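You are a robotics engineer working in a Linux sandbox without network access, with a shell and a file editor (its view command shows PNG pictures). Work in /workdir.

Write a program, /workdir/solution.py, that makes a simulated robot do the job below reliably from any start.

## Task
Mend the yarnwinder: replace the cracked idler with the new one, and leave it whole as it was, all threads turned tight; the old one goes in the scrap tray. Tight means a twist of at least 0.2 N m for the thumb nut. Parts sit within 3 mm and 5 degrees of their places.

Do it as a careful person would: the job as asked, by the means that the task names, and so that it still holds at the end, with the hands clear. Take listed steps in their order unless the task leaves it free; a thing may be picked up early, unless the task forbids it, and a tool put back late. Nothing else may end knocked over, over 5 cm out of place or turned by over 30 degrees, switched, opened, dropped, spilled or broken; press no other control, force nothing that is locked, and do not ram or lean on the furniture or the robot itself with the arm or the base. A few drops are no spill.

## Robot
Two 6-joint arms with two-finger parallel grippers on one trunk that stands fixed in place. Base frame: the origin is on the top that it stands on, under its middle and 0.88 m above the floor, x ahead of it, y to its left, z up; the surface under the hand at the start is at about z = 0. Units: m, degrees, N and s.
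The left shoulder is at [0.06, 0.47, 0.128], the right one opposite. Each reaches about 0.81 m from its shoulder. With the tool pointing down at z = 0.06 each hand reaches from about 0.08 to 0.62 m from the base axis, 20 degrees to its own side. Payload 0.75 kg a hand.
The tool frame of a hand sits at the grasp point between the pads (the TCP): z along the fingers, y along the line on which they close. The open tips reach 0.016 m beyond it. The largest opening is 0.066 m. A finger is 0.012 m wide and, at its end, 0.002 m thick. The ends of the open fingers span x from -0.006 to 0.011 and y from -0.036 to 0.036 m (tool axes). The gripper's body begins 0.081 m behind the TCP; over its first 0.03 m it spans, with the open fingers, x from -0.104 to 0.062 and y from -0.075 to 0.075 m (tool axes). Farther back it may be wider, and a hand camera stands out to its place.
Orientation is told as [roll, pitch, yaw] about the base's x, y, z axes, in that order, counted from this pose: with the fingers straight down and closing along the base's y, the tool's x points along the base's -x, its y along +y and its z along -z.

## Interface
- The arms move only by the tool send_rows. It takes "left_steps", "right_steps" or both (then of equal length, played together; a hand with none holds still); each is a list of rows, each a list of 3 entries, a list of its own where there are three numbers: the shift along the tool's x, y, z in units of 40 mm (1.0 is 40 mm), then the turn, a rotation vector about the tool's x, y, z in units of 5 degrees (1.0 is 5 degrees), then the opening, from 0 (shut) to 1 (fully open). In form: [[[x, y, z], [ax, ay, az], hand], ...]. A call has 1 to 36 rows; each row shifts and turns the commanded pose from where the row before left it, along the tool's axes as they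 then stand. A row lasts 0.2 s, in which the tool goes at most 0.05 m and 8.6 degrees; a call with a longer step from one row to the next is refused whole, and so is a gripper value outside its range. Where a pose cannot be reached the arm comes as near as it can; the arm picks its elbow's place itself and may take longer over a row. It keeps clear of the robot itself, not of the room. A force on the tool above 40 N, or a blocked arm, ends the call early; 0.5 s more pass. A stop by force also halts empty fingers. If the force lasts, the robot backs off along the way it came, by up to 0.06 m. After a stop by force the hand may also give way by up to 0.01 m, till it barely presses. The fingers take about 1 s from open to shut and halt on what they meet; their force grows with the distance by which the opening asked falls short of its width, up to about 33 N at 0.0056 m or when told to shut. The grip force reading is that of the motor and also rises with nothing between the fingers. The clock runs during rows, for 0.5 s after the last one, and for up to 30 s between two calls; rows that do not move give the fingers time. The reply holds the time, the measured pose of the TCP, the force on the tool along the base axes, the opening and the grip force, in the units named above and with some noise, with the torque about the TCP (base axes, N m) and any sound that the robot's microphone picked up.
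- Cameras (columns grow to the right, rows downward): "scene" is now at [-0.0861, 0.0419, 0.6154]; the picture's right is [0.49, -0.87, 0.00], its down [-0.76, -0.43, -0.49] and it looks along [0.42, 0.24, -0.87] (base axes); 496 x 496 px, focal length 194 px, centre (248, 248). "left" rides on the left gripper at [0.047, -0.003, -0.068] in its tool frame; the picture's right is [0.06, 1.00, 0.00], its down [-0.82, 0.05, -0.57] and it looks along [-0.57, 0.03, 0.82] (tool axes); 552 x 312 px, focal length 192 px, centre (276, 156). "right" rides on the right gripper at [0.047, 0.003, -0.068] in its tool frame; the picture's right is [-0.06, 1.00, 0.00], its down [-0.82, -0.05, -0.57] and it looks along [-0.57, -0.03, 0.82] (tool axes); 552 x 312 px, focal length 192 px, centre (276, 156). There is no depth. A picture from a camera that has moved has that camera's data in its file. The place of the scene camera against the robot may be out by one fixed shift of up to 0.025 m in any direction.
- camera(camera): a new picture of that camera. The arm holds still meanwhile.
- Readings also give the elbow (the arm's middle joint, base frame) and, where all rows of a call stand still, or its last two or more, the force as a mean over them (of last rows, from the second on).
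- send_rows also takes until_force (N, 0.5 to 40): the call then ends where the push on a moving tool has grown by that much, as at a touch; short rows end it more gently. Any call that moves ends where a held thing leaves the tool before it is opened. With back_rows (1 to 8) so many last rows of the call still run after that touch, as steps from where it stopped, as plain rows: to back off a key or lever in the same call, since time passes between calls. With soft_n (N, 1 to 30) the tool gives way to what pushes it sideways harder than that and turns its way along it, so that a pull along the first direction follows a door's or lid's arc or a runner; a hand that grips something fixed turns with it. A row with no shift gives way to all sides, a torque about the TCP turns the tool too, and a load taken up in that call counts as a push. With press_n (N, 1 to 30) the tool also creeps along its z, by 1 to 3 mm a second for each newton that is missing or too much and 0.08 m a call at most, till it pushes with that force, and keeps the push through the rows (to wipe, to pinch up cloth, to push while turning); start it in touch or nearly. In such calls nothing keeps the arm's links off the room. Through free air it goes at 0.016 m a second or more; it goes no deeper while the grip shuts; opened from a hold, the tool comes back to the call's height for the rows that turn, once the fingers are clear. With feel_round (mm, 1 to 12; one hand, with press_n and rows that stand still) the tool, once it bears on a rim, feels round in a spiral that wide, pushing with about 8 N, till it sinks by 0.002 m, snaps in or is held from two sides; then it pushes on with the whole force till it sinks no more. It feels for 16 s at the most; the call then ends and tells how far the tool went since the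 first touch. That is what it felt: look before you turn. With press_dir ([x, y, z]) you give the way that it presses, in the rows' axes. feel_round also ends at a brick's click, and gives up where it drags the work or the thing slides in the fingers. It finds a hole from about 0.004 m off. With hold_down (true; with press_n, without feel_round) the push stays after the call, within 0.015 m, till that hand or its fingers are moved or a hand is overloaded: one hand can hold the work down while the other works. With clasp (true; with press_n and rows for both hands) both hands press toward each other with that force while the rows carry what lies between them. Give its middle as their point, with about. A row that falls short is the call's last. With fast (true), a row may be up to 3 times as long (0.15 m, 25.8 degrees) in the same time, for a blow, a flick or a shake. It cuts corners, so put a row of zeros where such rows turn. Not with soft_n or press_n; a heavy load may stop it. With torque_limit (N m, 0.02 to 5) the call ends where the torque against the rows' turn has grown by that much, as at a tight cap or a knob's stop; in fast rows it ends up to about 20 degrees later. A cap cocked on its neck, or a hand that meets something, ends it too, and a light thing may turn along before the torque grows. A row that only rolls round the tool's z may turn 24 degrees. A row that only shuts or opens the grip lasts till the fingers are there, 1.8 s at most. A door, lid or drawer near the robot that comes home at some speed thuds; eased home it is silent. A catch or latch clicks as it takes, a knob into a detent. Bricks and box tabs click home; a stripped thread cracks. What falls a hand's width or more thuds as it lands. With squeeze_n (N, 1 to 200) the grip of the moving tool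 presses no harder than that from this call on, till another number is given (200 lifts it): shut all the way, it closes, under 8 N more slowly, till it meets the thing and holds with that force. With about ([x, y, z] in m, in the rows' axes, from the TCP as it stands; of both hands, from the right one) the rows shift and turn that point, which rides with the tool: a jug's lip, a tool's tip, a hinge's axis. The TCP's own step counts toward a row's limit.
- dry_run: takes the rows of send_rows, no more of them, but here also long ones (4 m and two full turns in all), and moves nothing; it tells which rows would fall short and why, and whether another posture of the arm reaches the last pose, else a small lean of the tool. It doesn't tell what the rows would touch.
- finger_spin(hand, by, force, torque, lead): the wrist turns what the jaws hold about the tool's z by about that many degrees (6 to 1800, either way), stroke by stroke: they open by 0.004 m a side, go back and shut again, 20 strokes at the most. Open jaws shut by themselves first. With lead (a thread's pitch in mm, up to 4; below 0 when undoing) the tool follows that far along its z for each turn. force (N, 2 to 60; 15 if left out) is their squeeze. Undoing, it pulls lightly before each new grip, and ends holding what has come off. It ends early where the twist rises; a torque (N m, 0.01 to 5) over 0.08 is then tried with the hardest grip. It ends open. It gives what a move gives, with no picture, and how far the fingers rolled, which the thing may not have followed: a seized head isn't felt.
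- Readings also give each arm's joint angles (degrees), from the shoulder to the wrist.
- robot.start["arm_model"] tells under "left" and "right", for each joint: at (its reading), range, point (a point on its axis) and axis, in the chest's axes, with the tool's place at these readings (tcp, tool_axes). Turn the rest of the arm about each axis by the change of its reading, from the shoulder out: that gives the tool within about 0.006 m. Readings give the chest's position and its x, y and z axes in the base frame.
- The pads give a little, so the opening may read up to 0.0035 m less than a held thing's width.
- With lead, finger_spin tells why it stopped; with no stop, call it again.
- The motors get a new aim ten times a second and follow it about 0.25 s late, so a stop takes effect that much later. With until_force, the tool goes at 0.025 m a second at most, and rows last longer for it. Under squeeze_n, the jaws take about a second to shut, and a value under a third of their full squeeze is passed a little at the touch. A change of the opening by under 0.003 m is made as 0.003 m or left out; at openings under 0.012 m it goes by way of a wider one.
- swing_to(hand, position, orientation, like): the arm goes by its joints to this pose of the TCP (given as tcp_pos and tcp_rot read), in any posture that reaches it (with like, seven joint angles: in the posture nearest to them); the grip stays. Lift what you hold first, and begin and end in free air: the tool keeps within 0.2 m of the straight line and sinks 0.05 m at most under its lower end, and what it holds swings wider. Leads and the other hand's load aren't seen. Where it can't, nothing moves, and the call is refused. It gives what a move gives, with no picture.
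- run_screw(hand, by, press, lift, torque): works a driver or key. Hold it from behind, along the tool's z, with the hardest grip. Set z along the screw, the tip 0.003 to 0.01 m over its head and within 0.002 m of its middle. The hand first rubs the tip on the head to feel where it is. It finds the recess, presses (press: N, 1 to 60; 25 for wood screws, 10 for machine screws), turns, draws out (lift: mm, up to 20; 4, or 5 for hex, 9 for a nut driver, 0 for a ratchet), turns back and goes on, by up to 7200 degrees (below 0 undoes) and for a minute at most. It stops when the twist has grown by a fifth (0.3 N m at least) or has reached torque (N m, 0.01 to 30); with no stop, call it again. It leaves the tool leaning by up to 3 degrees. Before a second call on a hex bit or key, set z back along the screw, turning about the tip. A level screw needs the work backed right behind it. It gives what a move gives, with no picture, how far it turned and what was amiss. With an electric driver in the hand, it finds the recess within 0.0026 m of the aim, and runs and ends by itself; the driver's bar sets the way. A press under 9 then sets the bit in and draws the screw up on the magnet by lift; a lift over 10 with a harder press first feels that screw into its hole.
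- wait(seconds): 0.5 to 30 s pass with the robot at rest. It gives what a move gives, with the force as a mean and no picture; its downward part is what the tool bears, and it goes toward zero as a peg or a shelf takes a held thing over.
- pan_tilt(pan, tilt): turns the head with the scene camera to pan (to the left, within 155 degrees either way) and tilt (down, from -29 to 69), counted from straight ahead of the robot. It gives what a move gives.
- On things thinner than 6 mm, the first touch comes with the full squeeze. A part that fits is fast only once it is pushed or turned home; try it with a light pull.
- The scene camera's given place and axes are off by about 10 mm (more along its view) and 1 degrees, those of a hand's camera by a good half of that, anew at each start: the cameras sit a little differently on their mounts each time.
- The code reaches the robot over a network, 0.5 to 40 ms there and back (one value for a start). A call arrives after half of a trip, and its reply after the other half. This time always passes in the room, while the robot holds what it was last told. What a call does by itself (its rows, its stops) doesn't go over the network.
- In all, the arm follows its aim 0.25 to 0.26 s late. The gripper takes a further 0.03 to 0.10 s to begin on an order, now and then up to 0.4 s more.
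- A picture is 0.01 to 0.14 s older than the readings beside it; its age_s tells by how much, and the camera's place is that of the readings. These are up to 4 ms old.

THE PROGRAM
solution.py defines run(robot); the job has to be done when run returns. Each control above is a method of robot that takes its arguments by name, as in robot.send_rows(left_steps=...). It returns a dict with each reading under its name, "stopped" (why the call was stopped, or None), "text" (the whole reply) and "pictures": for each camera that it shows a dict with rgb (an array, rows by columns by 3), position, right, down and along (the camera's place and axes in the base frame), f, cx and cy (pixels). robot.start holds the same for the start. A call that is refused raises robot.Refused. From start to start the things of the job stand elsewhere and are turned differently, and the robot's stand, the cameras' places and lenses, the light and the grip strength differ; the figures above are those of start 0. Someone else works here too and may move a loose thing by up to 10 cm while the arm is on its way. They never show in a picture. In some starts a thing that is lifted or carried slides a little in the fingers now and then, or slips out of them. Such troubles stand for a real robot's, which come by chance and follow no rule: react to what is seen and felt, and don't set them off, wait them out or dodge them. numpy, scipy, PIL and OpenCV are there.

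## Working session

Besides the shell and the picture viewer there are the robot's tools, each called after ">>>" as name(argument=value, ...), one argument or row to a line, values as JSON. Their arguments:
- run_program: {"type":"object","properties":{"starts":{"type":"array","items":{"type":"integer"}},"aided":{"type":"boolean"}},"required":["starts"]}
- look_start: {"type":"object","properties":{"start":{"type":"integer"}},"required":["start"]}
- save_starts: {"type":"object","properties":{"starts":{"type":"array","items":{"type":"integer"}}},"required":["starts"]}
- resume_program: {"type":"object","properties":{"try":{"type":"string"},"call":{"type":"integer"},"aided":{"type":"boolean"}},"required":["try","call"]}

Start 0 reads:
clock: 0.0
left_tcp_pos: [0.3548, 0.3725, 0.2692]
left_tcp_rot: [0.2, 0.5, -0.1]
left_ft_force: [0.3, 0.2, -0.4]
left_torque: [0.06, 0.04, 0.04]
left_width: 0.0659
left_grasp_force: 0.1
left_joint angles: [18.3, -8.5, 0.0, 91.7, 0.0, 97.4, 18.2]
left_elbow: [0.074, 0.4649, 0.4341]
right_tcp_pos: [0.3006, -0.47, 0.3259]
right_tcp_rot: [-0.1, 0.4, -0.2]
right_ft_force: [0.0, -0.1, -0.7]
right_torque: [0.02, 0.02, 0.02]
right_width: 0.0659
right_grasp_force: 0.1
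right_joint angles: [0.0, -19.2, 0.0, 90.8, -0.1, 108.9, 0.1]
right_elbow: [0.0181, -0.4701, 0.4308]
chest position: [0.0001, 0.0002, 0.1281]
chest axes: [[1.0, 0.0, 0.0], [0.0, 1.0, 0.0], [0.0, 0.0, 1.0]]
head pan, tilt: [29.5, 61.0]
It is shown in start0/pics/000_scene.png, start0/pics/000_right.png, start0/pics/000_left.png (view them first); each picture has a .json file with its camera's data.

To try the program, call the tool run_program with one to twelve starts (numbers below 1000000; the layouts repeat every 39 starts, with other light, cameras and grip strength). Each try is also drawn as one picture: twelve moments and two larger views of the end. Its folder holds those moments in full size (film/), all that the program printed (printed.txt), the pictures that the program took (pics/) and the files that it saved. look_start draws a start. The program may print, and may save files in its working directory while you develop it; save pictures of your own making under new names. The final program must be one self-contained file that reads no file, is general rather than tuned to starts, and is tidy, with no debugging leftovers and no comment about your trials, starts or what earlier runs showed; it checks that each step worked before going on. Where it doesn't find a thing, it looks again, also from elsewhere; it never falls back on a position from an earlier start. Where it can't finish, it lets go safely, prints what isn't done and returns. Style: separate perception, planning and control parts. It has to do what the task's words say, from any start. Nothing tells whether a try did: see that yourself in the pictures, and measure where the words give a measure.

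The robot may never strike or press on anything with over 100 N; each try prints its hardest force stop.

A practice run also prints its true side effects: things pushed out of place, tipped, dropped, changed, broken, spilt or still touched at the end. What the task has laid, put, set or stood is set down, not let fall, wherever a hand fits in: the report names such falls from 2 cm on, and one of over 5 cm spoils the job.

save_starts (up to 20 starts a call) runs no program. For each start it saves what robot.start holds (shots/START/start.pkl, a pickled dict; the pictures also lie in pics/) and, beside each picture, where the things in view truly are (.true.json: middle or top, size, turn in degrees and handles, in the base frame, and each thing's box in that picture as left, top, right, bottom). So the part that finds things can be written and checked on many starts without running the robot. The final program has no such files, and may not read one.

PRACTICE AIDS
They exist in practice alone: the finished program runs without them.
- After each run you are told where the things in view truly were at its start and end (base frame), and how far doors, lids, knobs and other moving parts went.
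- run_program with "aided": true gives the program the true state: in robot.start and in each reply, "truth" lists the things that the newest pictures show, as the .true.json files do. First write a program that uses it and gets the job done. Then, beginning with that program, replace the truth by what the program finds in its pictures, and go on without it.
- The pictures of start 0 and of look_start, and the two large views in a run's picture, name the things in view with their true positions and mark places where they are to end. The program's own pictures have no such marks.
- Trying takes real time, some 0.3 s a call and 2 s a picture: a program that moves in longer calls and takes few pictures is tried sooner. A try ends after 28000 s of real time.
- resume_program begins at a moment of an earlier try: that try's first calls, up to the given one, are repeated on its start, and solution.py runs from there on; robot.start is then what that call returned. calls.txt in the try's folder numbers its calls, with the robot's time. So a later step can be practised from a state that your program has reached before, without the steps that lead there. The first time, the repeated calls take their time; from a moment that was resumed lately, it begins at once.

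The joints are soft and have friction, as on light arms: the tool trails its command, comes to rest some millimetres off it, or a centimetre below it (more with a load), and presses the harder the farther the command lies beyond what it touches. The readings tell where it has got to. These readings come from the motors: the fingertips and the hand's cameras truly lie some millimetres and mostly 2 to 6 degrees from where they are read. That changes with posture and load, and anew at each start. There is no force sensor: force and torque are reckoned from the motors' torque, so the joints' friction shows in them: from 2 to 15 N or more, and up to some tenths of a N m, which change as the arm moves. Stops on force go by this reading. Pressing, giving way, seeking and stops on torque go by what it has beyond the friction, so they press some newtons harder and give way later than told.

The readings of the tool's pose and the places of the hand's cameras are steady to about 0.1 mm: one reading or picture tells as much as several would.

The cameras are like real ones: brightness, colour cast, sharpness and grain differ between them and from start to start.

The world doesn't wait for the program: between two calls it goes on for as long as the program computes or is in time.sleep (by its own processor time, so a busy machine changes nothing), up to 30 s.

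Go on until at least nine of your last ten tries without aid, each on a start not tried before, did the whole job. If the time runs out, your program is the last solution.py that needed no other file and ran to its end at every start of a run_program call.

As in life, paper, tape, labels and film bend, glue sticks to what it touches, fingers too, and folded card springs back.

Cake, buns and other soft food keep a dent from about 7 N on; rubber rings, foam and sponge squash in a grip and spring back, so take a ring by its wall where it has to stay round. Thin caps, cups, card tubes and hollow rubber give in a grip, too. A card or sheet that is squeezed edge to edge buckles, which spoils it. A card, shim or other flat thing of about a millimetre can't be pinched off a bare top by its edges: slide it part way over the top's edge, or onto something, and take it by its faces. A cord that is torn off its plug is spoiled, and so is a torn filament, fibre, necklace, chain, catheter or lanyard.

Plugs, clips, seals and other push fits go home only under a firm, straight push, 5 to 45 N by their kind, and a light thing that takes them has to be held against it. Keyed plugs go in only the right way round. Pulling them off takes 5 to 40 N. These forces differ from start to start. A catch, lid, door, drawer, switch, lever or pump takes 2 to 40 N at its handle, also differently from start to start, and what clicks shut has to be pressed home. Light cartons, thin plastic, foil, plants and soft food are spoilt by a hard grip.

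```bash
cd /workdir && ls -laR . | head -50 && cat start0/pics/*.json && nproc && free -g && python3 -c "import sys, cv2, scipy, numpy; print(sys.version, cv2.__version__, scipy.__version__, numpy.__version__)"
```

```text
.:
total 16
drwxr-xr-x  4 agent agent 4096 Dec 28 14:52 .
drwxr-xr-x 22 root  root  4096 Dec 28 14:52 ..
drwxr-xr-x  2 agent agent 4096 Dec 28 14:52 pics
drwxr-xr-x  3 agent agent 4096 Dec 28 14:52 start0

./pics:
total 8
drwxr-xr-x 2 agent agent 4096 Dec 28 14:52 .
drwxr-xr-x 4 agent agent 4096 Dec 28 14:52 ..

./start0:
total 12
drwxr-xr-x 3 agent agent 4096 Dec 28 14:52 .
drwxr-xr-x 4 agent agent 4096 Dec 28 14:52 ..
drwxr-xr-x 2 agent agent 4096 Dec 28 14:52 pics

./start0/pics:
total 908
drwxr-xr-x 2 agent agent   4096 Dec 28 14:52 .
drwxr-xr-x 3 agent agent   4096 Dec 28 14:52 ..
-rw-r--r-- 1 agent agent    198 Jan  1  1970 000_left.json
-rw-r--r-- 1 agent agent 232396 Jan  1  1970 000_left.png
-rw-r--r-- 1 agent agent    199 Jan  1  1970 000_right.json
-rw-r--r-- 1 agent agent 233279 Jan  1  1970 000_right.png
-rw-r--r-- 1 agent agent    196 Jan  1  1970 000_scene.json
-rw-r--r-- 1 agent agent 440328 Jan  1  1970 000_scene.png
{"position": [0.3087, 0.3691, 0.3383], "right": [-0.0581, 0.9983, 0.0039], "down": [0.8221, 0.0457, 0.5675], "along": [0.5664, 0.0361, -0.8233], "f": 192.2, "cx": 276.0, "cy": 156.0, "age_s": 0.101}{"position": [0.2532, -0.4677, 0.3954], "right": [0.0632, 0.998, -0.0027], "down": [0.821, -0.0505, 0.5686], "along": [0.5674, -0.0381, -0.8225], "f": 192.2, "cx": 276.0, "cy": 156.0, "age_s": 0.089}{"position": [-0.0861, 0.0419, 0.6154], "right": [0.4931, -0.87, 0.0], "down": [-0.7608, -0.4312, -0.4851], "along": [0.422, 0.2392, -0.8745], "f": 194.2, "cx": 248.0, "cy": 248.0, "age_s": 0.108}2
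               total        used        free      shared  buff/cache   available
Mem:               3           0           3           0           0           3
Swap:              0           0           0
3.13.15 (main, Aug  5 2026, 12:25:43) [GCC 15.3.0] 4.12.0 1.16.1 2.3.5
```

View /workdir/start0/pics/000_scene.png

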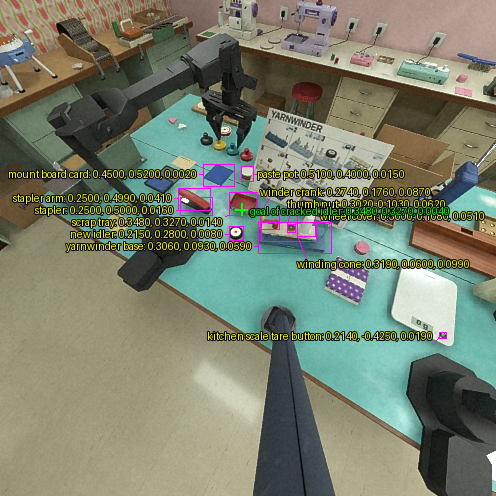

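View /workdir/start0/pics/000_left.png

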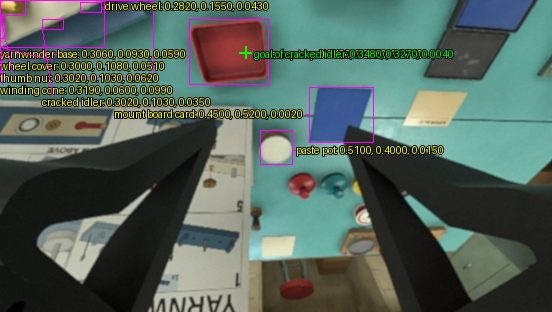

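View /workdir/start0/pics/000_right.png

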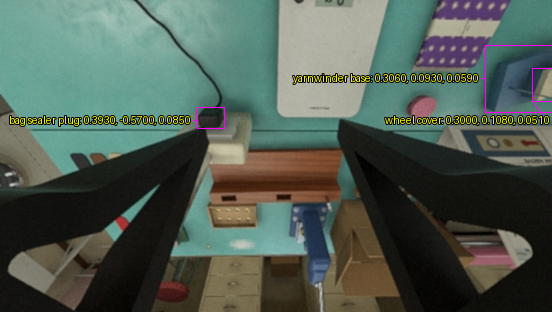

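>>> save_starts(
  starts=[0,1,2,3,4,5,6,7,8,9,10,11,12,13,14,15,16,17,18,19],
)

```text
shots/0: start.pkl, pics/000_scene.true.json, pics/000_right.true.json, pics/000_left.true.json
shots/1: start.pkl, pics/000_scene.true.json, pics/000_right.true.json, pics/000_left.true.json
shots/2: start.pkl, pics/000_scene.true.json, pics/000_right.true.json, pics/000_left.true.json
shots/3: start.pkl, pics/000_scene.true.json, pics/000_right.true.json, pics/000_left.true.json
shots/4: start.pkl, pics/000_scene.true.json, pics/000_right.true.json, pics/000_left.true.json
shots/5: start.pkl, pics/000_scene.true.json, pics/000_right.true.json, pics/000_left.true.json
shots/6: start.pkl, pics/000_scene.true.json, pics/000_right.true.json, pics/000_left.true.json
shots/7: start.pkl, pics/000_scene.true.json, pics/000_right.true.json, pics/000_left.true.json
shots/8: start.pkl, pics/000_scene.true.json, pics/000_right.true.json, pics/000_left.true.json
shots/9: start.pkl, pics/000_scene.true.json, pics/000_right.true.json, pics/000_left.true.json
shots/10: start.pkl, pics/000_scene.true.json, pics/000_right.true.json, pics/000_left.true.json
shots/11: start.pkl, pics/000_scene.true.json, pics/000_right.true.json, pics/000_left.true.json
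shots/12: start.pkl, pics/000_scene.true.json, pics/000_right.true.json, pics/000_left.true.json
shots/13: start.pkl, pics/000_scene.true.json, pics/000_right.true.json, pics/000_left.true.json
shots/14: start.pkl, pics/000_scene.true.json, pics/000_right.true.json, pics/000_left.true.json
shots/15: start.pkl, pics/000_scene.true.json, pics/000_right.true.json, pics/000_left.true.json
shots/16: start.pkl, pics/000_scene.true.json, pics/000_right.true.json, pics/000_left.true.json
shots/17: start.pkl, pics/000_scene.true.json, pics/000_right.true.json, pics/000_left.true.json
shots/18: start.pkl, pics/000_scene.true.json, pics/000_right.true.json, pics/000_left.true.json
shots/19: start.pkl, pics/000_scene.true.json, pics/000_right.true.json, pics/000_left.true.json
```

>>> look_start(
  start=1,
)

```text
clock: 0.0
left_tcp_pos: [0.367, 0.4308, 0.2693]
left_tcp_rot: [0.1, 0.5, 0.0]
left_ft_force: [-0.4, -0.3, 0.5]
left_torque: [0.04, -0.02, 0.03]
left_width: 0.0659
left_grasp_force: 0.0
left_joint angles: [7.3, -8.7, 0.0, 91.9, -0.1, 97.3, 7.2]
left_elbow: [0.073, 0.4682, 0.4339]
right_tcp_pos: [0.3007, -0.47, 0.3263]
right_tcp_rot: [-0.1, 0.3, -0.1]
right_ft_force: [-0.3, -0.8, 0.5]
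right_torque: [-0.02, 0.06, -0.01]
right_width: 0.0659
right_grasp_force: 0.0
right_joint angles: [0.1, -19.3, 0.0, 90.7, -0.1, 108.9, 0.1]
right_elbow: [0.0171, -0.47, 0.431]
chest position: [-0.0001, 0.0, 0.1279]
chest axes: [[1.0, 0.0, 0.0], [0.0, 1.0, 0.0], [0.0, 0.0, 1.0]]
head pan, tilt: [30.2, 63.8]
pictures: runs/002_start1/pics/000_scene.png, runs/002_start1/pics/000_right.png, runs/002_start1/pics/000_left.png
```

```bash
cd /workdir && ls shots/0 shots/0/pics && cat shots/0/pics/000_scene.true.json && echo && cat shots/0/pics/000_left.true.json && python3 -c "
import pickle
s=pickle.load(open('shots/0/start.pkl','rb'))
for k,v in s.items():
    if k=='pictures':
        for c,p in v.items(): print(c,{a:(b if a!='rgb' else b.shape) for a,b in p.items()})
    else: print(k,':',v)
"
```

```text
shots/0:
pics
start.pkl

shots/0/pics:
000_left.json
000_left.png
000_left.true.json
000_right.json
000_right.png
000_right.true.json
000_scene.json
000_scene.png
000_scene.true.json
{"time_s": 0.0, "things": [{"name": "yarnwinder base", "centre": [0.306, 0.093, 0.059], "size": [0.24, 0.096, 0.117], "yaw": -69.0, "tilt": 0, "foot_top_z": [0.0, 0.117], "box": [258, 222, 331, 253]}, {"name": "drive wheel", "centre": [0.282, 0.155, 0.043], "size": [0.054, 0.054, 0.068], "yaw": -69.0, "tilt": 1, "foot_top_z": [0.009, 0.078]}, {"name": "new idler", "centre": [0.215, 0.28, 0.008], "size": [0.054, 0.054, 0.016], "yaw": -80.0, "tilt": 0, "foot_top_z": [0.0, 0.016], "box": [229, 226, 243, 240]}, {"name": "wheel cover", "centre": [0.3, 0.108, 0.051], "size": [0.192, 0.054, 0.009], "yaw": -69.0, "tilt": 0, "foot_top_z": [0.046, 0.055], "box": [261, 222, 316, 241]}, {"name": "thumb nut", "centre": [0.302, 0.103, 0.062], "size": [0.028, 0.028, 0.014], "yaw": -69.0, "tilt": 0, "foot_top_z":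 [0.055, 0.069], "box": [287, 224, 295, 232]}, {"name": "winder crank", "centre": [0.274, 0.176, 0.087], "size": [0.067, 0.022, 0.06], "yaw": -69.0, "tilt": 1, "foot_top_z": [0.056, 0.117], "box": [260, 213, 279, 229]}, {"name": "winding cone", "centre": [0.319, 0.06, 0.099], "size": [0.048, 0.046, 0.084], "yaw": -69.0, "tilt": 0, "foot_top_z": [0.057, 0.141], "box": [297, 213, 315, 236]}, {"name": "cracked idler", "centre": [0.302, 0.103, 0.035], "size": [0.054, 0.054, 0.016], "yaw": -69.0, "tilt": 0, "foot_top_z": [0.027, 0.043]}, {"name": "scrap tray", "top": [0.348, 0.327, 0.004], "size": [0.092, 0.067], "yaw": -82.0}, {"name": "scrap tray", "centre": [0.348, 0.327, 0.014], "size": [0.1, 0.075, 0.028], "yaw": -82.0, "tilt": 0, "foot_top_z": [0.0, 0.028], "box": [229, 192, 257, 215]}, {"name": "bag sealer plug", "centre": [0.393, -0.57, 0.085], "size": [0.036, 0.04, 0.043], "yaw": -90.0, "tilt": 90, "foot_top_z": [0.065, 0.105]}, {"name": "stapler arm", "centre": [0.25, 0.499, 0.041], "handles": [[0.25, 0.54, 0.056]], "moves": "turns", "axis": [-1.0, 0.0, 0.0], "pivot": [0.25, 0.441, 0.024], "now": -0.0, "shut_open": [0.0, 9.0], "box": [178, 188, 210, 210]}, {"name": "paste pot", "centre": [0.51, 0.4, 0.015], "size": [0.062, 0.062, 0.029], "yaw": -90.0, "tilt": 0, "foot_top_z": [0.0, 0.029], "box": [241, 166, 253, 181]}, {"name": "stapler", "centre": [0.25, 0.5, 0.016], "size": [0.15, 0.038, 0.032], "yaw": -90.0, "tilt": 0, "foot_top_z": [0.0, 0.032], "box": [180, 197, 212, 215]}, {"name": "mount board card", "centre": [0.45, 0.52, 0.002], "size": [0.1, 0.11, 0.003], "yaw": -90.0, "tilt": 0, "foot_top_z": [0.0, 0.003], "box": [203, 164, 234, 186]}, {"name": "kitchen scale tare button", "centre": [0.214, -0.425, 0.019], "handles": [[0.214, -0.425, 0.021]], "moves": "slides",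 "axis": [0.0, 0.0, -1.0], "now": -0.0, "shut_open": [0.0, 0.002], "box": [439, 332, 446, 338]}]}
{"time_s": 0.0, "things": [{"name": "yarnwinder base", "centre": [0.306, 0.093, 0.059], "size": [0.24, 0.096, 0.117], "yaw": -69.0, "tilt": 0, "foot_top_z": [0.0, 0.117], "box": [0, 0, 153, 77]}, {"name": "drive wheel", "centre": [0.282, 0.155, 0.043], "size": [0.054, 0.054, 0.068], "yaw": -69.0, "tilt": 1, "foot_top_z": [0.009, 0.078], "box": [80, 2, 101, 12]}, {"name": "new idler", "centre": [0.215, 0.28, 0.008], "size": [0.054, 0.054, 0.016], "yaw": -80.0, "tilt": 0, "foot_top_z": [0.0, 0.016]}, {"name": "wheel cover", "centre": [0.3, 0.108, 0.051], "size": [0.192, 0.054, 0.009], "yaw": -69.0, "tilt": 0, "foot_top_z": [0.046, 0.055], "box": [0, 0, 104, 47]}, {"name": "thumb nut", "centre": [0.302, 0.103, 0.062], "size": [0.028, 0.028, 0.014], "yaw": -69.0, "tilt": 0, "foot_top_z": [0.055, 0.069], "box": [0, 0, 25, 15]}, {"name": "winder crank", "centre": [0.274, 0.176, 0.087], "size": [0.067, 0.022, 0.06], "yaw": -69.0, "tilt": 1, "foot_top_z": [0.056, 0.117]}, {"name": "winding cone", "centre": [0.319, 0.06, 0.099], "size": [0.048, 0.046, 0.084], "yaw": -69.0, "tilt": 0, "foot_top_z": [0.057, 0.141], "box": [0, 17, 5, 38]}, {"name": "cracked idler", "centre": [0.302, 0.103, 0.035], "size": [0.054, 0.054, 0.016], "yaw": -69.0, "tilt": 0, "foot_top_z": [0.027, 0.043], "box": [42, 19, 63, 29]}, {"name": "scrap tray", "top": [0.348, 0.327, 0.004], "size": [0.092, 0.067], "yaw": -82.0}, {"name": "scrap tray", "centre": [0.348, 0.327, 0.014], "size": [0.1, 0.075, 0.028], "yaw": -82.0, "tilt": 0, "foot_top_z": [0.0, 0.028], "box": [189, 19, 268, 84]}, {"name": "bag sealer plug", "centre": [0.393, -0.57, 0.085], "size": [0.036, 0.04, 0.043], "yaw": -90.0, "tilt": 90, "foot_top_z":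 [0.065, 0.105]}, {"name": "stapler arm", "centre": [0.25, 0.499, 0.041], "handles": [[0.25, 0.54, 0.056]], "moves": "turns", "axis": [-1.0, 0.0, 0.0], "pivot": [0.25, 0.441, 0.024], "now": -0.0, "shut_open": [0.0, 9.0]}, {"name": "paste pot", "centre": [0.51, 0.4, 0.015], "size": [0.062, 0.062, 0.029], "yaw": -90.0, "tilt": 0, "foot_top_z": [0.0, 0.029], "box": [260, 130, 292, 164]}, {"name": "stapler", "centre": [0.25, 0.5, 0.016], "size": [0.15, 0.038, 0.032], "yaw": -90.0, "tilt": 0, "foot_top_z": [0.0, 0.032]}, {"name": "mount board card", "centre": [0.45, 0.52, 0.002], "size": [0.1, 0.11, 0.003], "yaw": -90.0, "tilt": 0, "foot_top_z": [0.0, 0.003], "box": [309, 87, 373, 142]}, {"name": "kitchen scale tare button", "centre": [0.214, -0.425, 0.019], "handles": [[0.214, -0.425, 0.021]], "moves": "slides", "axis": [0.0, 0.0, -1.0], "now": -0.0, "shut_open": [0.0, 0.002]}]}stopped : None
text : clock: 0.0
left_tcp_pos: [0.3548, 0.3725, 0.2692]
left_tcp_rot: [0.2, 0.5, -0.1]
left_ft_force: [0.3, 0.2, -0.4]
left_torque: [0.06, 0.04, 0.04]
left_width: 0.0659
left_grasp_force: 0.1
left_joint angles: [18.3, -8.5, 0.0, 91.7, 0.0, 97.4, 18.2]
left_elbow: [0.074, 0.4649, 0.4341]
right_tcp_pos: [0.3006, -0.47, 0.3259]
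right_tcp_rot: [-0.1, 0.4, -0.2]
right_ft_force: [0.0, -0.1, -0.7]
right_torque: [0.02, 0.02, 0.02]
right_width: 0.0659
right_grasp_force: 0.1
right_joint angles: [0.0, -19.2, 0.0, 90.8, -0.1, 108.9, 0.1]
right_elbow: [0.0181, -0.4701, 0.4308]
chest position: [0.0001, 0.0002, 0.1281]
chest axes: [[1.0, 0.0, 0.0], [0.0, 1.0, 0.0], [0.0, 0.0, 1.0]]
head pan, tilt: [29.5, 61.0]
clock : 0.0
left_tcp_pos : [0.3548, 0.3725, 0.2692]
left_tcp_rot : [0.2, 0.5, -0.1]
left_ft_force : [0.3, 0.2, -0.4]
left_torque : [0.06, 0.04, 0.04]
left_width : 0.0659
left_grasp_force : 0.1
left_joint angles : [18.3, -8.5, 0.0, 91.7, 0.0, 97.4, 18.2]
left_elbow : [0.074, 0.4649, 0.4341]
right_tcp_pos : [0.3006, -0.47, 0.3259]
right_tcp_rot : [-0.1, 0.4, -0.2]
right_ft_force : [0.0, -0.1, -0.7]
right_torque : [0.02, 0.02, 0.02]
right_width : 0.0659
right_grasp_force : 0.1
right_joint angles : [0.0, -19.2, 0.0, 90.8, -0.1, 108.9, 0.1]
right_elbow : [0.0181, -0.4701, 0.4308]
chest position : [0.0001, 0.0002, 0.1281]
chest axes : [[1.0, 0.0, 0.0], [0.0, 1.0, 0.0], [0.0, 0.0, 1.0]]
head pan, tilt : [29.5, 61.0]
scene {'position': array([-0.0861,  0.0419,  0.6154]), 'right': array([ 0.4931, -0.87  ,  0.    ]), 'down': array([-0.7608, -0.4312, -0.4851]), 'along': array([ 0.422 ,  0.2392, -0.8745]), 'f': 194.2, 'cx': 248.0, 'cy': 248.0, 'age_s': 0.108, 'rgb': (496, 496, 3)}
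right {'position': array([ 0.2532, -0.4677,  0.3954]), 'right': array([ 0.0632,  0.998 , -0.0027]), 'down': array([ 0.821 , -0.0505,  0.5686]), 'along': array([ 0.5674, -0.0381, -0.8225]), 'f': 192.2, 'cx': 276.0, 'cy': 156.0, 'age_s': 0.089, 'rgb': (312, 552, 3)}
left {'position': array([0.3087, 0.3691, 0.3383]), 'right': array([-0.0581,  0.9983,  0.0039]), 'down': array([0.8221, 0.0457, 0.5675]), 'along': array([ 0.5664,  0.0361, -0.8233]), 'f': 192.2, 'cx': 276.0, 'cy': 156.0, 'age_s': 0.101, 'rgb': (312, 552, 3)}
arm_model : {'left': {'at': [18.33, -8.49, 0.01, 91.73, -0.04, 97.36, 18.2], 'range': [[-175.0, 175.0], [-104.0, 70.0], [0.0, 0.0], [2.0, 178.0], [-175.0, 175.0], [-105.0, 126.0], [-175.0, 175.0]], 'point': [[0.06, 0.47, -0.048], [0.06, 0.47, 0.0], [0.06, 0.47, 0.0], [0.0738, 0.4654, 0.3055], [0.2624, 0.403, 0.3291], [0.3566, 0.3718, 0.3409], [0.3556, 0.3722, 0.2362]], 'axis': [[0.0, 0.0, -1.0], [0.3144, 0.9493, 0.0], [0.0, 0.0, 0.0], [0.3144, 0.9493, 0.0], [-0.9427, 0.3122, -0.1179], [0.3143, 0.9493, 0.0007], [0.0095, -0.0038, 0.9999]], 'slides': [False, False, False, False, False, False, False], 'tcp': [0.3548, 0.3725, 0.1412], 'tool_axes': [[-1.0, 0.0012, 0.0088], [0.0013, 1.0, 0.0038], [-0.0088, 0.0038, -1.0]]}, 'right': {'at': [0.04, -19.19, 0.0, 90.77, -0.09, 108.91, 0.14], 'range': [[-175.0, 175.0], [-104.0, 70.0], [0.0, 0.0], [2.0, 178.0], [-175.0, 175.0], [-105.0, 126.0], [-175.0, 175.0]], 'point': [[0.06, -0.47, -0.048], [0.06, -0.47, 0.0], [0.06, -0.47, 0.0], [0.0176, -0.47, 0.3029], [0.2074, -0.4699, 0.3661], [0.3023, -0.4698, 0.3977], [0.3014, -0.47, 0.293]], 'axis': [[0.0, 0.0, 1.0], [-0.0007, 1.0, 0.0], [0.0, 0.0, 0.0], [-0.0007, 1.0, 0.0], [0.9488, 0.0007, 0.316], [-0.0002, 1.0, -0.0014], [-0.0085, -0.0014, -1.0]], 'slides': [False, False, False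, False, False, False, False], 'tcp': [0.3006, -0.4701, 0.198], 'tool_axes': [[-1.0, 0.003, 0.0077], [0.0029, 1.0, -0.0014], [-0.0077, -0.0014, -1.0]]}}
```

View /workdir/runs/002_start1/pics/000_scene.png

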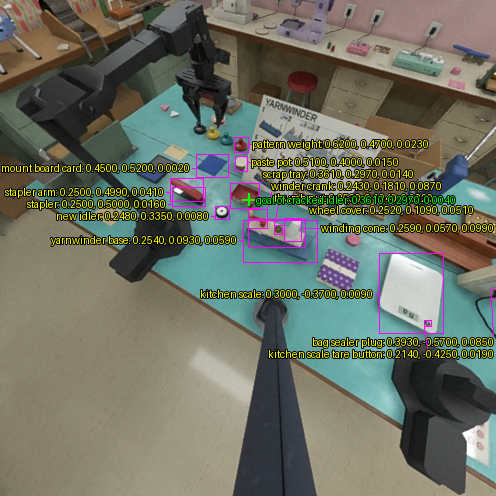

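```bash
cd /workdir && mkdir -p v && python3 -c "
import pickle,cv2,numpy as np
s=pickle.load(open('shots/0/start.pkl','rb'))
im=s['pictures']['scene']['rgb'][:,:,::-1]
cv2.imwrite('v/a.png',cv2.resize(im[95:275,200:400],None,fx=6,fy=6,interpolation=cv2.INTER_CUBIC))
"
python3 - <<'E'
import json
for i in range(20):
    t=json.load(open(f'/workdir/shots/{i}/pics/000_scene.true.json'))['things']
    d={x['name']:x for x in t}
    print(i,*[f"{n[:9]} {d[n]['centre']} {d[n]['size'] if n in('yarnwinder base','new idler','wheel cover') else ''} {d[n]['yaw']}|" for n in ['yarnwinder base','new idler','wheel cover','thumb nut','scrap tray'] if n in d])
E
```

```text
0 yarnwinde [0.306, 0.093, 0.059] [0.24, 0.096, 0.117] -69.0| new idler [0.215, 0.28, 0.008] [0.054, 0.054, 0.016] -80.0| wheel cov [0.3, 0.108, 0.051] [0.192, 0.054, 0.009] -69.0| thumb nut [0.302, 0.103, 0.062]  -69.0| scrap tra [0.348, 0.327, 0.014]  -82.0|
1 yarnwinde [0.254, 0.093, 0.059] [0.24, 0.096, 0.117] -83.0| new idler [0.248, 0.335, 0.008] [0.054, 0.054, 0.016] -63.0| wheel cov [0.252, 0.109, 0.051] [0.192, 0.054, 0.009] -83.0| thumb nut [0.253, 0.104, 0.062]  -83.0| scrap tra [0.361, 0.297, 0.014]  -88.0|
2 yarnwinde [0.298, 0.017, 0.059] [0.24, 0.096, 0.117] -124.0| new idler [0.221, 0.226, 0.008] [0.054, 0.054, 0.016] -86.0| wheel cov [0.307, 0.03, 0.051] [0.192, 0.054, 0.009] -124.0| thumb nut [0.304, 0.025, 0.062]  -124.0| scrap tra [0.341, 0.211, 0.014]  166.0|
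3 yarnwinde [0.187, 0.172, 0.059] [0.24, 0.096, 0.117] -58.0| new idler [0.231, 0.377, 0.008] [0.054, 0.054, 0.016] -87.0| wheel cov [0.179, 0.185, 0.051] [0.192, 0.054, 0.009] -58.0| thumb nut [0.182, 0.181, 0.062]  -58.0| scrap tra [0.356, 0.27, 0.014]  83.0|
4 yarnwinde [0.206, 0.15, 0.059] [0.24, 0.096, 0.117] -158.0| new idler [0.225, 0.334, 0.008] [0.054, 0.054, 0.016] -75.0| wheel cov [0.221, 0.156, 0.051] [0.192, 0.054, 0.009] -158.0| thumb nut [0.216, 0.154, 0.062]  -158.0| scrap tra [0.35, 0.309, 0.014]  -94.0|
5 yarnwinde [0.139, 0.136, 0.059] [0.24, 0.096, 0.117] -83.0| new idler [0.219, 0.31, 0.008] [0.054, 0.054, 0.016] -72.0| wheel cov [0.137, 0.151, 0.051] [0.192, 0.054, 0.009] -83.0| thumb nut [0.138, 0.146, 0.062]  -83.0| scrap tra [0.332, 0.344, 0.014]  -99.0|
6 yarnwinde [0.218, 0.072, 0.059] [0.24, 0.096, 0.117] -44.0| new idler [0.237, 0.339, 0.008] [0.054, 0.054, 0.016] -78.0| wheel cov [0.206, 0.084, 0.051] [0.192, 0.054, 0.009] -44.0| thumb nut [0.211, 0.08, 0.062]  -44.0| scrap tra [0.353, 0.35, 0.014]  -87.0|
7 yarnwinde [0.303, 0.101, 0.059] [0.24, 0.096, 0.117] -95.0| new idler [0.208, 0.311, 0.008] [0.054, 0.054, 0.016] -105.0| wheel cov [0.304, 0.117, 0.051] [0.192, 0.054, 0.009] -95.0| thumb nut [0.304, 0.112, 0.062]  -95.0| scrap tra [0.339, 0.328, 0.014]  -95.0|
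8 yarnwinde [0.236, 0.108, 0.059] [0.24, 0.096, 0.117] -67.0| new idler [0.218, 0.314, 0.008] [0.054, 0.054, 0.016] -79.0| wheel cov [0.23, 0.123, 0.051] [0.192, 0.054, 0.009] -67.0| thumb nut [0.232, 0.118, 0.062]  -67.0| scrap tra [0.341, 0.352, 0.014]  66.0|
9 yarnwinde [0.168, 0.069, 0.059] [0.24, 0.096, 0.117] -108.0| new idler [0.233, 0.33, 0.008] [0.054, 0.054, 0.016] -101.0| wheel cov [0.173, 0.084, 0.051] [0.192, 0.054, 0.009] -108.0| thumb nut [0.172, 0.079, 0.062]  -108.0| scrap tra [0.35, 0.268, 0.014]  -129.0|
10 yarnwinde [0.225, 0.074, 0.059] [0.24, 0.096, 0.117] -43.0| new idler [0.203, 0.29, 0.008] [0.054, 0.054, 0.016] -84.0| wheel cov [0.214, 0.085, 0.051] [0.192, 0.054, 0.009] -43.0| thumb nut [0.218, 0.081, 0.062]  -43.0| scrap tra [0.334, 0.334, 0.014]  -112.0|
11 yarnwinde [0.283, 0.011, 0.059] [0.24, 0.096, 0.117] -83.0| new idler [0.212, 0.275, 0.008] [0.054, 0.054, 0.016] -75.0| wheel cov [0.281, 0.027, 0.051] [0.192, 0.054, 0.009] -83.0| thumb nut [0.282, 0.022, 0.062]  -83.0| scrap tra [0.343, 0.209, 0.014]  80.0|
12 yarnwinde [0.171, 0.091, 0.059] [0.24, 0.096, 0.117] -111.0| new idler [0.243, 0.298, 0.008] [0.054, 0.054, 0.016] -80.0| wheel cov [0.177, 0.106, 0.051] [0.192, 0.054, 0.009] -111.0| thumb nut [0.174, 0.101, 0.062]  -111.0| scrap tra [0.351, 0.269, 0.014]  -166.0|
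13 yarnwinde [0.177, 0.067, 0.059] [0.24, 0.096, 0.117] -104.0| new idler [0.22, 0.29, 0.008] [0.054, 0.054, 0.016] -81.0| wheel cov [0.181, 0.083, 0.051] [0.192, 0.054, 0.009] -104.0| thumb nut [0.18, 0.077, 0.062]  -104.0| scrap tra [0.351, 0.316, 0.014]  -17.0|
14 yarnwinde [0.165, 0.1, 0.059] [0.24, 0.096, 0.117] -60.0| new idler [0.223, 0.306, 0.008] [0.054, 0.054, 0.016] -97.0| wheel cov [0.157, 0.114, 0.051] [0.192, 0.054, 0.009] -60.0| thumb nut [0.16, 0.109, 0.062]  -60.0| scrap tra [0.36, 0.27, 0.014]  -105.0|
15 yarnwinde [0.194, 0.077, 0.059] [0.24, 0.096, 0.117] -98.0| new idler [0.205, 0.258, 0.008] [0.054, 0.054, 0.016] -71.0| wheel cov [0.196, 0.092, 0.051] [0.192, 0.054, 0.009] -98.0| thumb nut [0.195, 0.087, 0.062]  -98.0| scrap tra [0.32, 0.259, 0.014]  -94.0|
16 yarnwinde [0.155, 0.13, 0.059] [0.24, 0.096, 0.117] -83.0| new idler [0.212, 0.341, 0.008] [0.054, 0.054, 0.016] -88.0| wheel cov [0.153, 0.146, 0.051] [0.192, 0.054, 0.009] -83.0| thumb nut [0.154, 0.14, 0.062]  -83.0| scrap tra [0.355, 0.31, 0.014]  -65.0|
17 yarnwinde [0.269, 0.11, 0.059] [0.24, 0.096, 0.117] -79.0| new idler [0.225, 0.294, 0.008] [0.054, 0.054, 0.016] -56.0| wheel cov [0.266, 0.125, 0.051] [0.192, 0.054, 0.009] -79.0| thumb nut [0.267, 0.12, 0.062]  -79.0| scrap tra [0.323, 0.354, 0.014]  -96.0|
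18 yarnwinde [0.244, 0.041, 0.059] [0.24, 0.096, 0.117] -63.0| new idler [0.208, 0.271, 0.008] [0.054, 0.054, 0.016] -58.0| wheel cov [0.237, 0.055, 0.051] [0.192, 0.054, 0.009] -63.0| thumb nut [0.239, 0.05, 0.062]  -63.0| scrap tra [0.322, 0.258, 0.014]  -84.0|
19 yarnwinde [0.211, 0.079, 0.059] [0.24, 0.096, 0.117] -69.0| new idler [0.211, 0.285, 0.008] [0.054, 0.054, 0.016] -68.0| wheel cov [0.205, 0.094, 0.051] [0.192, 0.054, 0.009] -69.0| thumb nut [0.207, 0.089, 0.062]  -69.0| scrap tra [0.369, 0.307, 0.014]  -84.0|
```

View /workdir/v/a.png

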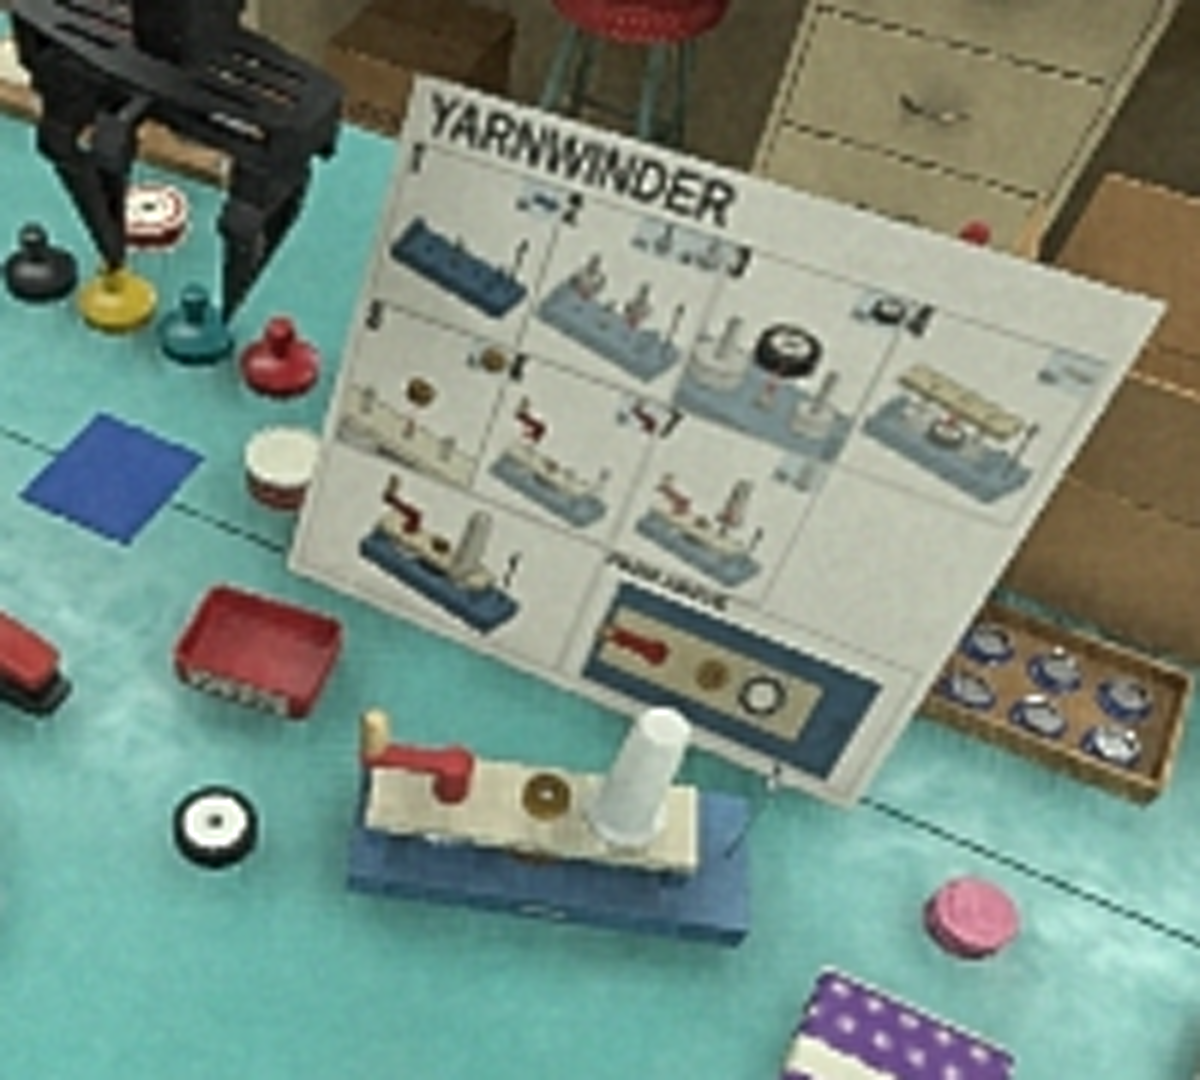

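>>> save_starts(
  starts=[20,21,22,23,24,25,26,27,28,29,30,31,32,33,34,35,36,37,38,39],
)

```text
shots/20: start.pkl, pics/000_scene.true.json, pics/000_right.true.json, pics/000_left.true.json
shots/21: start.pkl, pics/000_scene.true.json, pics/000_right.true.json, pics/000_left.true.json
shots/22: start.pkl, pics/000_scene.true.json, pics/000_right.true.json, pics/000_left.true.json
shots/23: start.pkl, pics/000_scene.true.json, pics/000_right.true.json, pics/000_left.true.json
shots/24: start.pkl, pics/000_scene.true.json, pics/000_right.true.json, pics/000_left.true.json
shots/25: start.pkl, pics/000_scene.true.json, pics/000_right.true.json, pics/000_left.true.json
shots/26: start.pkl, pics/000_scene.true.json, pics/000_right.true.json, pics/000_left.true.json
shots/27: start.pkl, pics/000_scene.true.json, pics/000_right.true.json, pics/000_left.true.json
shots/28: start.pkl, pics/000_scene.true.json, pics/000_right.true.json, pics/000_left.true.json
shots/29: start.pkl, pics/000_scene.true.json, pics/000_right.true.json, pics/000_left.true.json
shots/30: start.pkl, pics/000_scene.true.json, pics/000_right.true.json, pics/000_left.true.json
shots/31: start.pkl, pics/000_scene.true.json, pics/000_right.true.json, pics/000_left.true.json
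shots/32: start.pkl, pics/000_scene.true.json, pics/000_right.true.json, pics/000_left.true.json
shots/33: start.pkl, pics/000_scene.true.json, pics/000_right.true.json, pics/000_left.true.json
shots/34: start.pkl, pics/000_scene.true.json, pics/000_right.true.json, pics/000_left.true.json
shots/35: start.pkl, pics/000_scene.true.json, pics/000_right.true.json, pics/000_left.true.json
shots/36: start.pkl, pics/000_scene.true.json, pics/000_right.true.json, pics/000_left.true.json
shots/37: start.pkl, pics/000_scene.true.json, pics/000_right.true.json, pics/000_left.true.json
shots/38: start.pkl, pics/000_scene.true.json, pics/000_right.true.json, pics/000_left.true.json
shots/39: start.pkl, pics/000_scene.true.json, pics/000_right.true.json, pics/000_left.true.json
```

```bash
cd /workdir && python3 -c "
import pickle,cv2,numpy as np
ims=[]
for i in range(20):
    s=pickle.load(open(f'shots/{i}/start.pkl','rb'))
    im=s['pictures']['scene']['rgb'][:,:,::-1]
    c=cv2.resize(im[130:330,170:400],None,fx=1.7,fy=1.7,interpolation=cv2.INTER_CUBIC)
    cv2.putText(c,str(i),(5,20),0,0.7,(0,255,255),2)
    ims.append(c)
cv2.imwrite('v/a.png',np.vstack([np.hstack(ims[r*5:r*5+5]) for r in range(4)]))
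"
```

```text
(no output)
```

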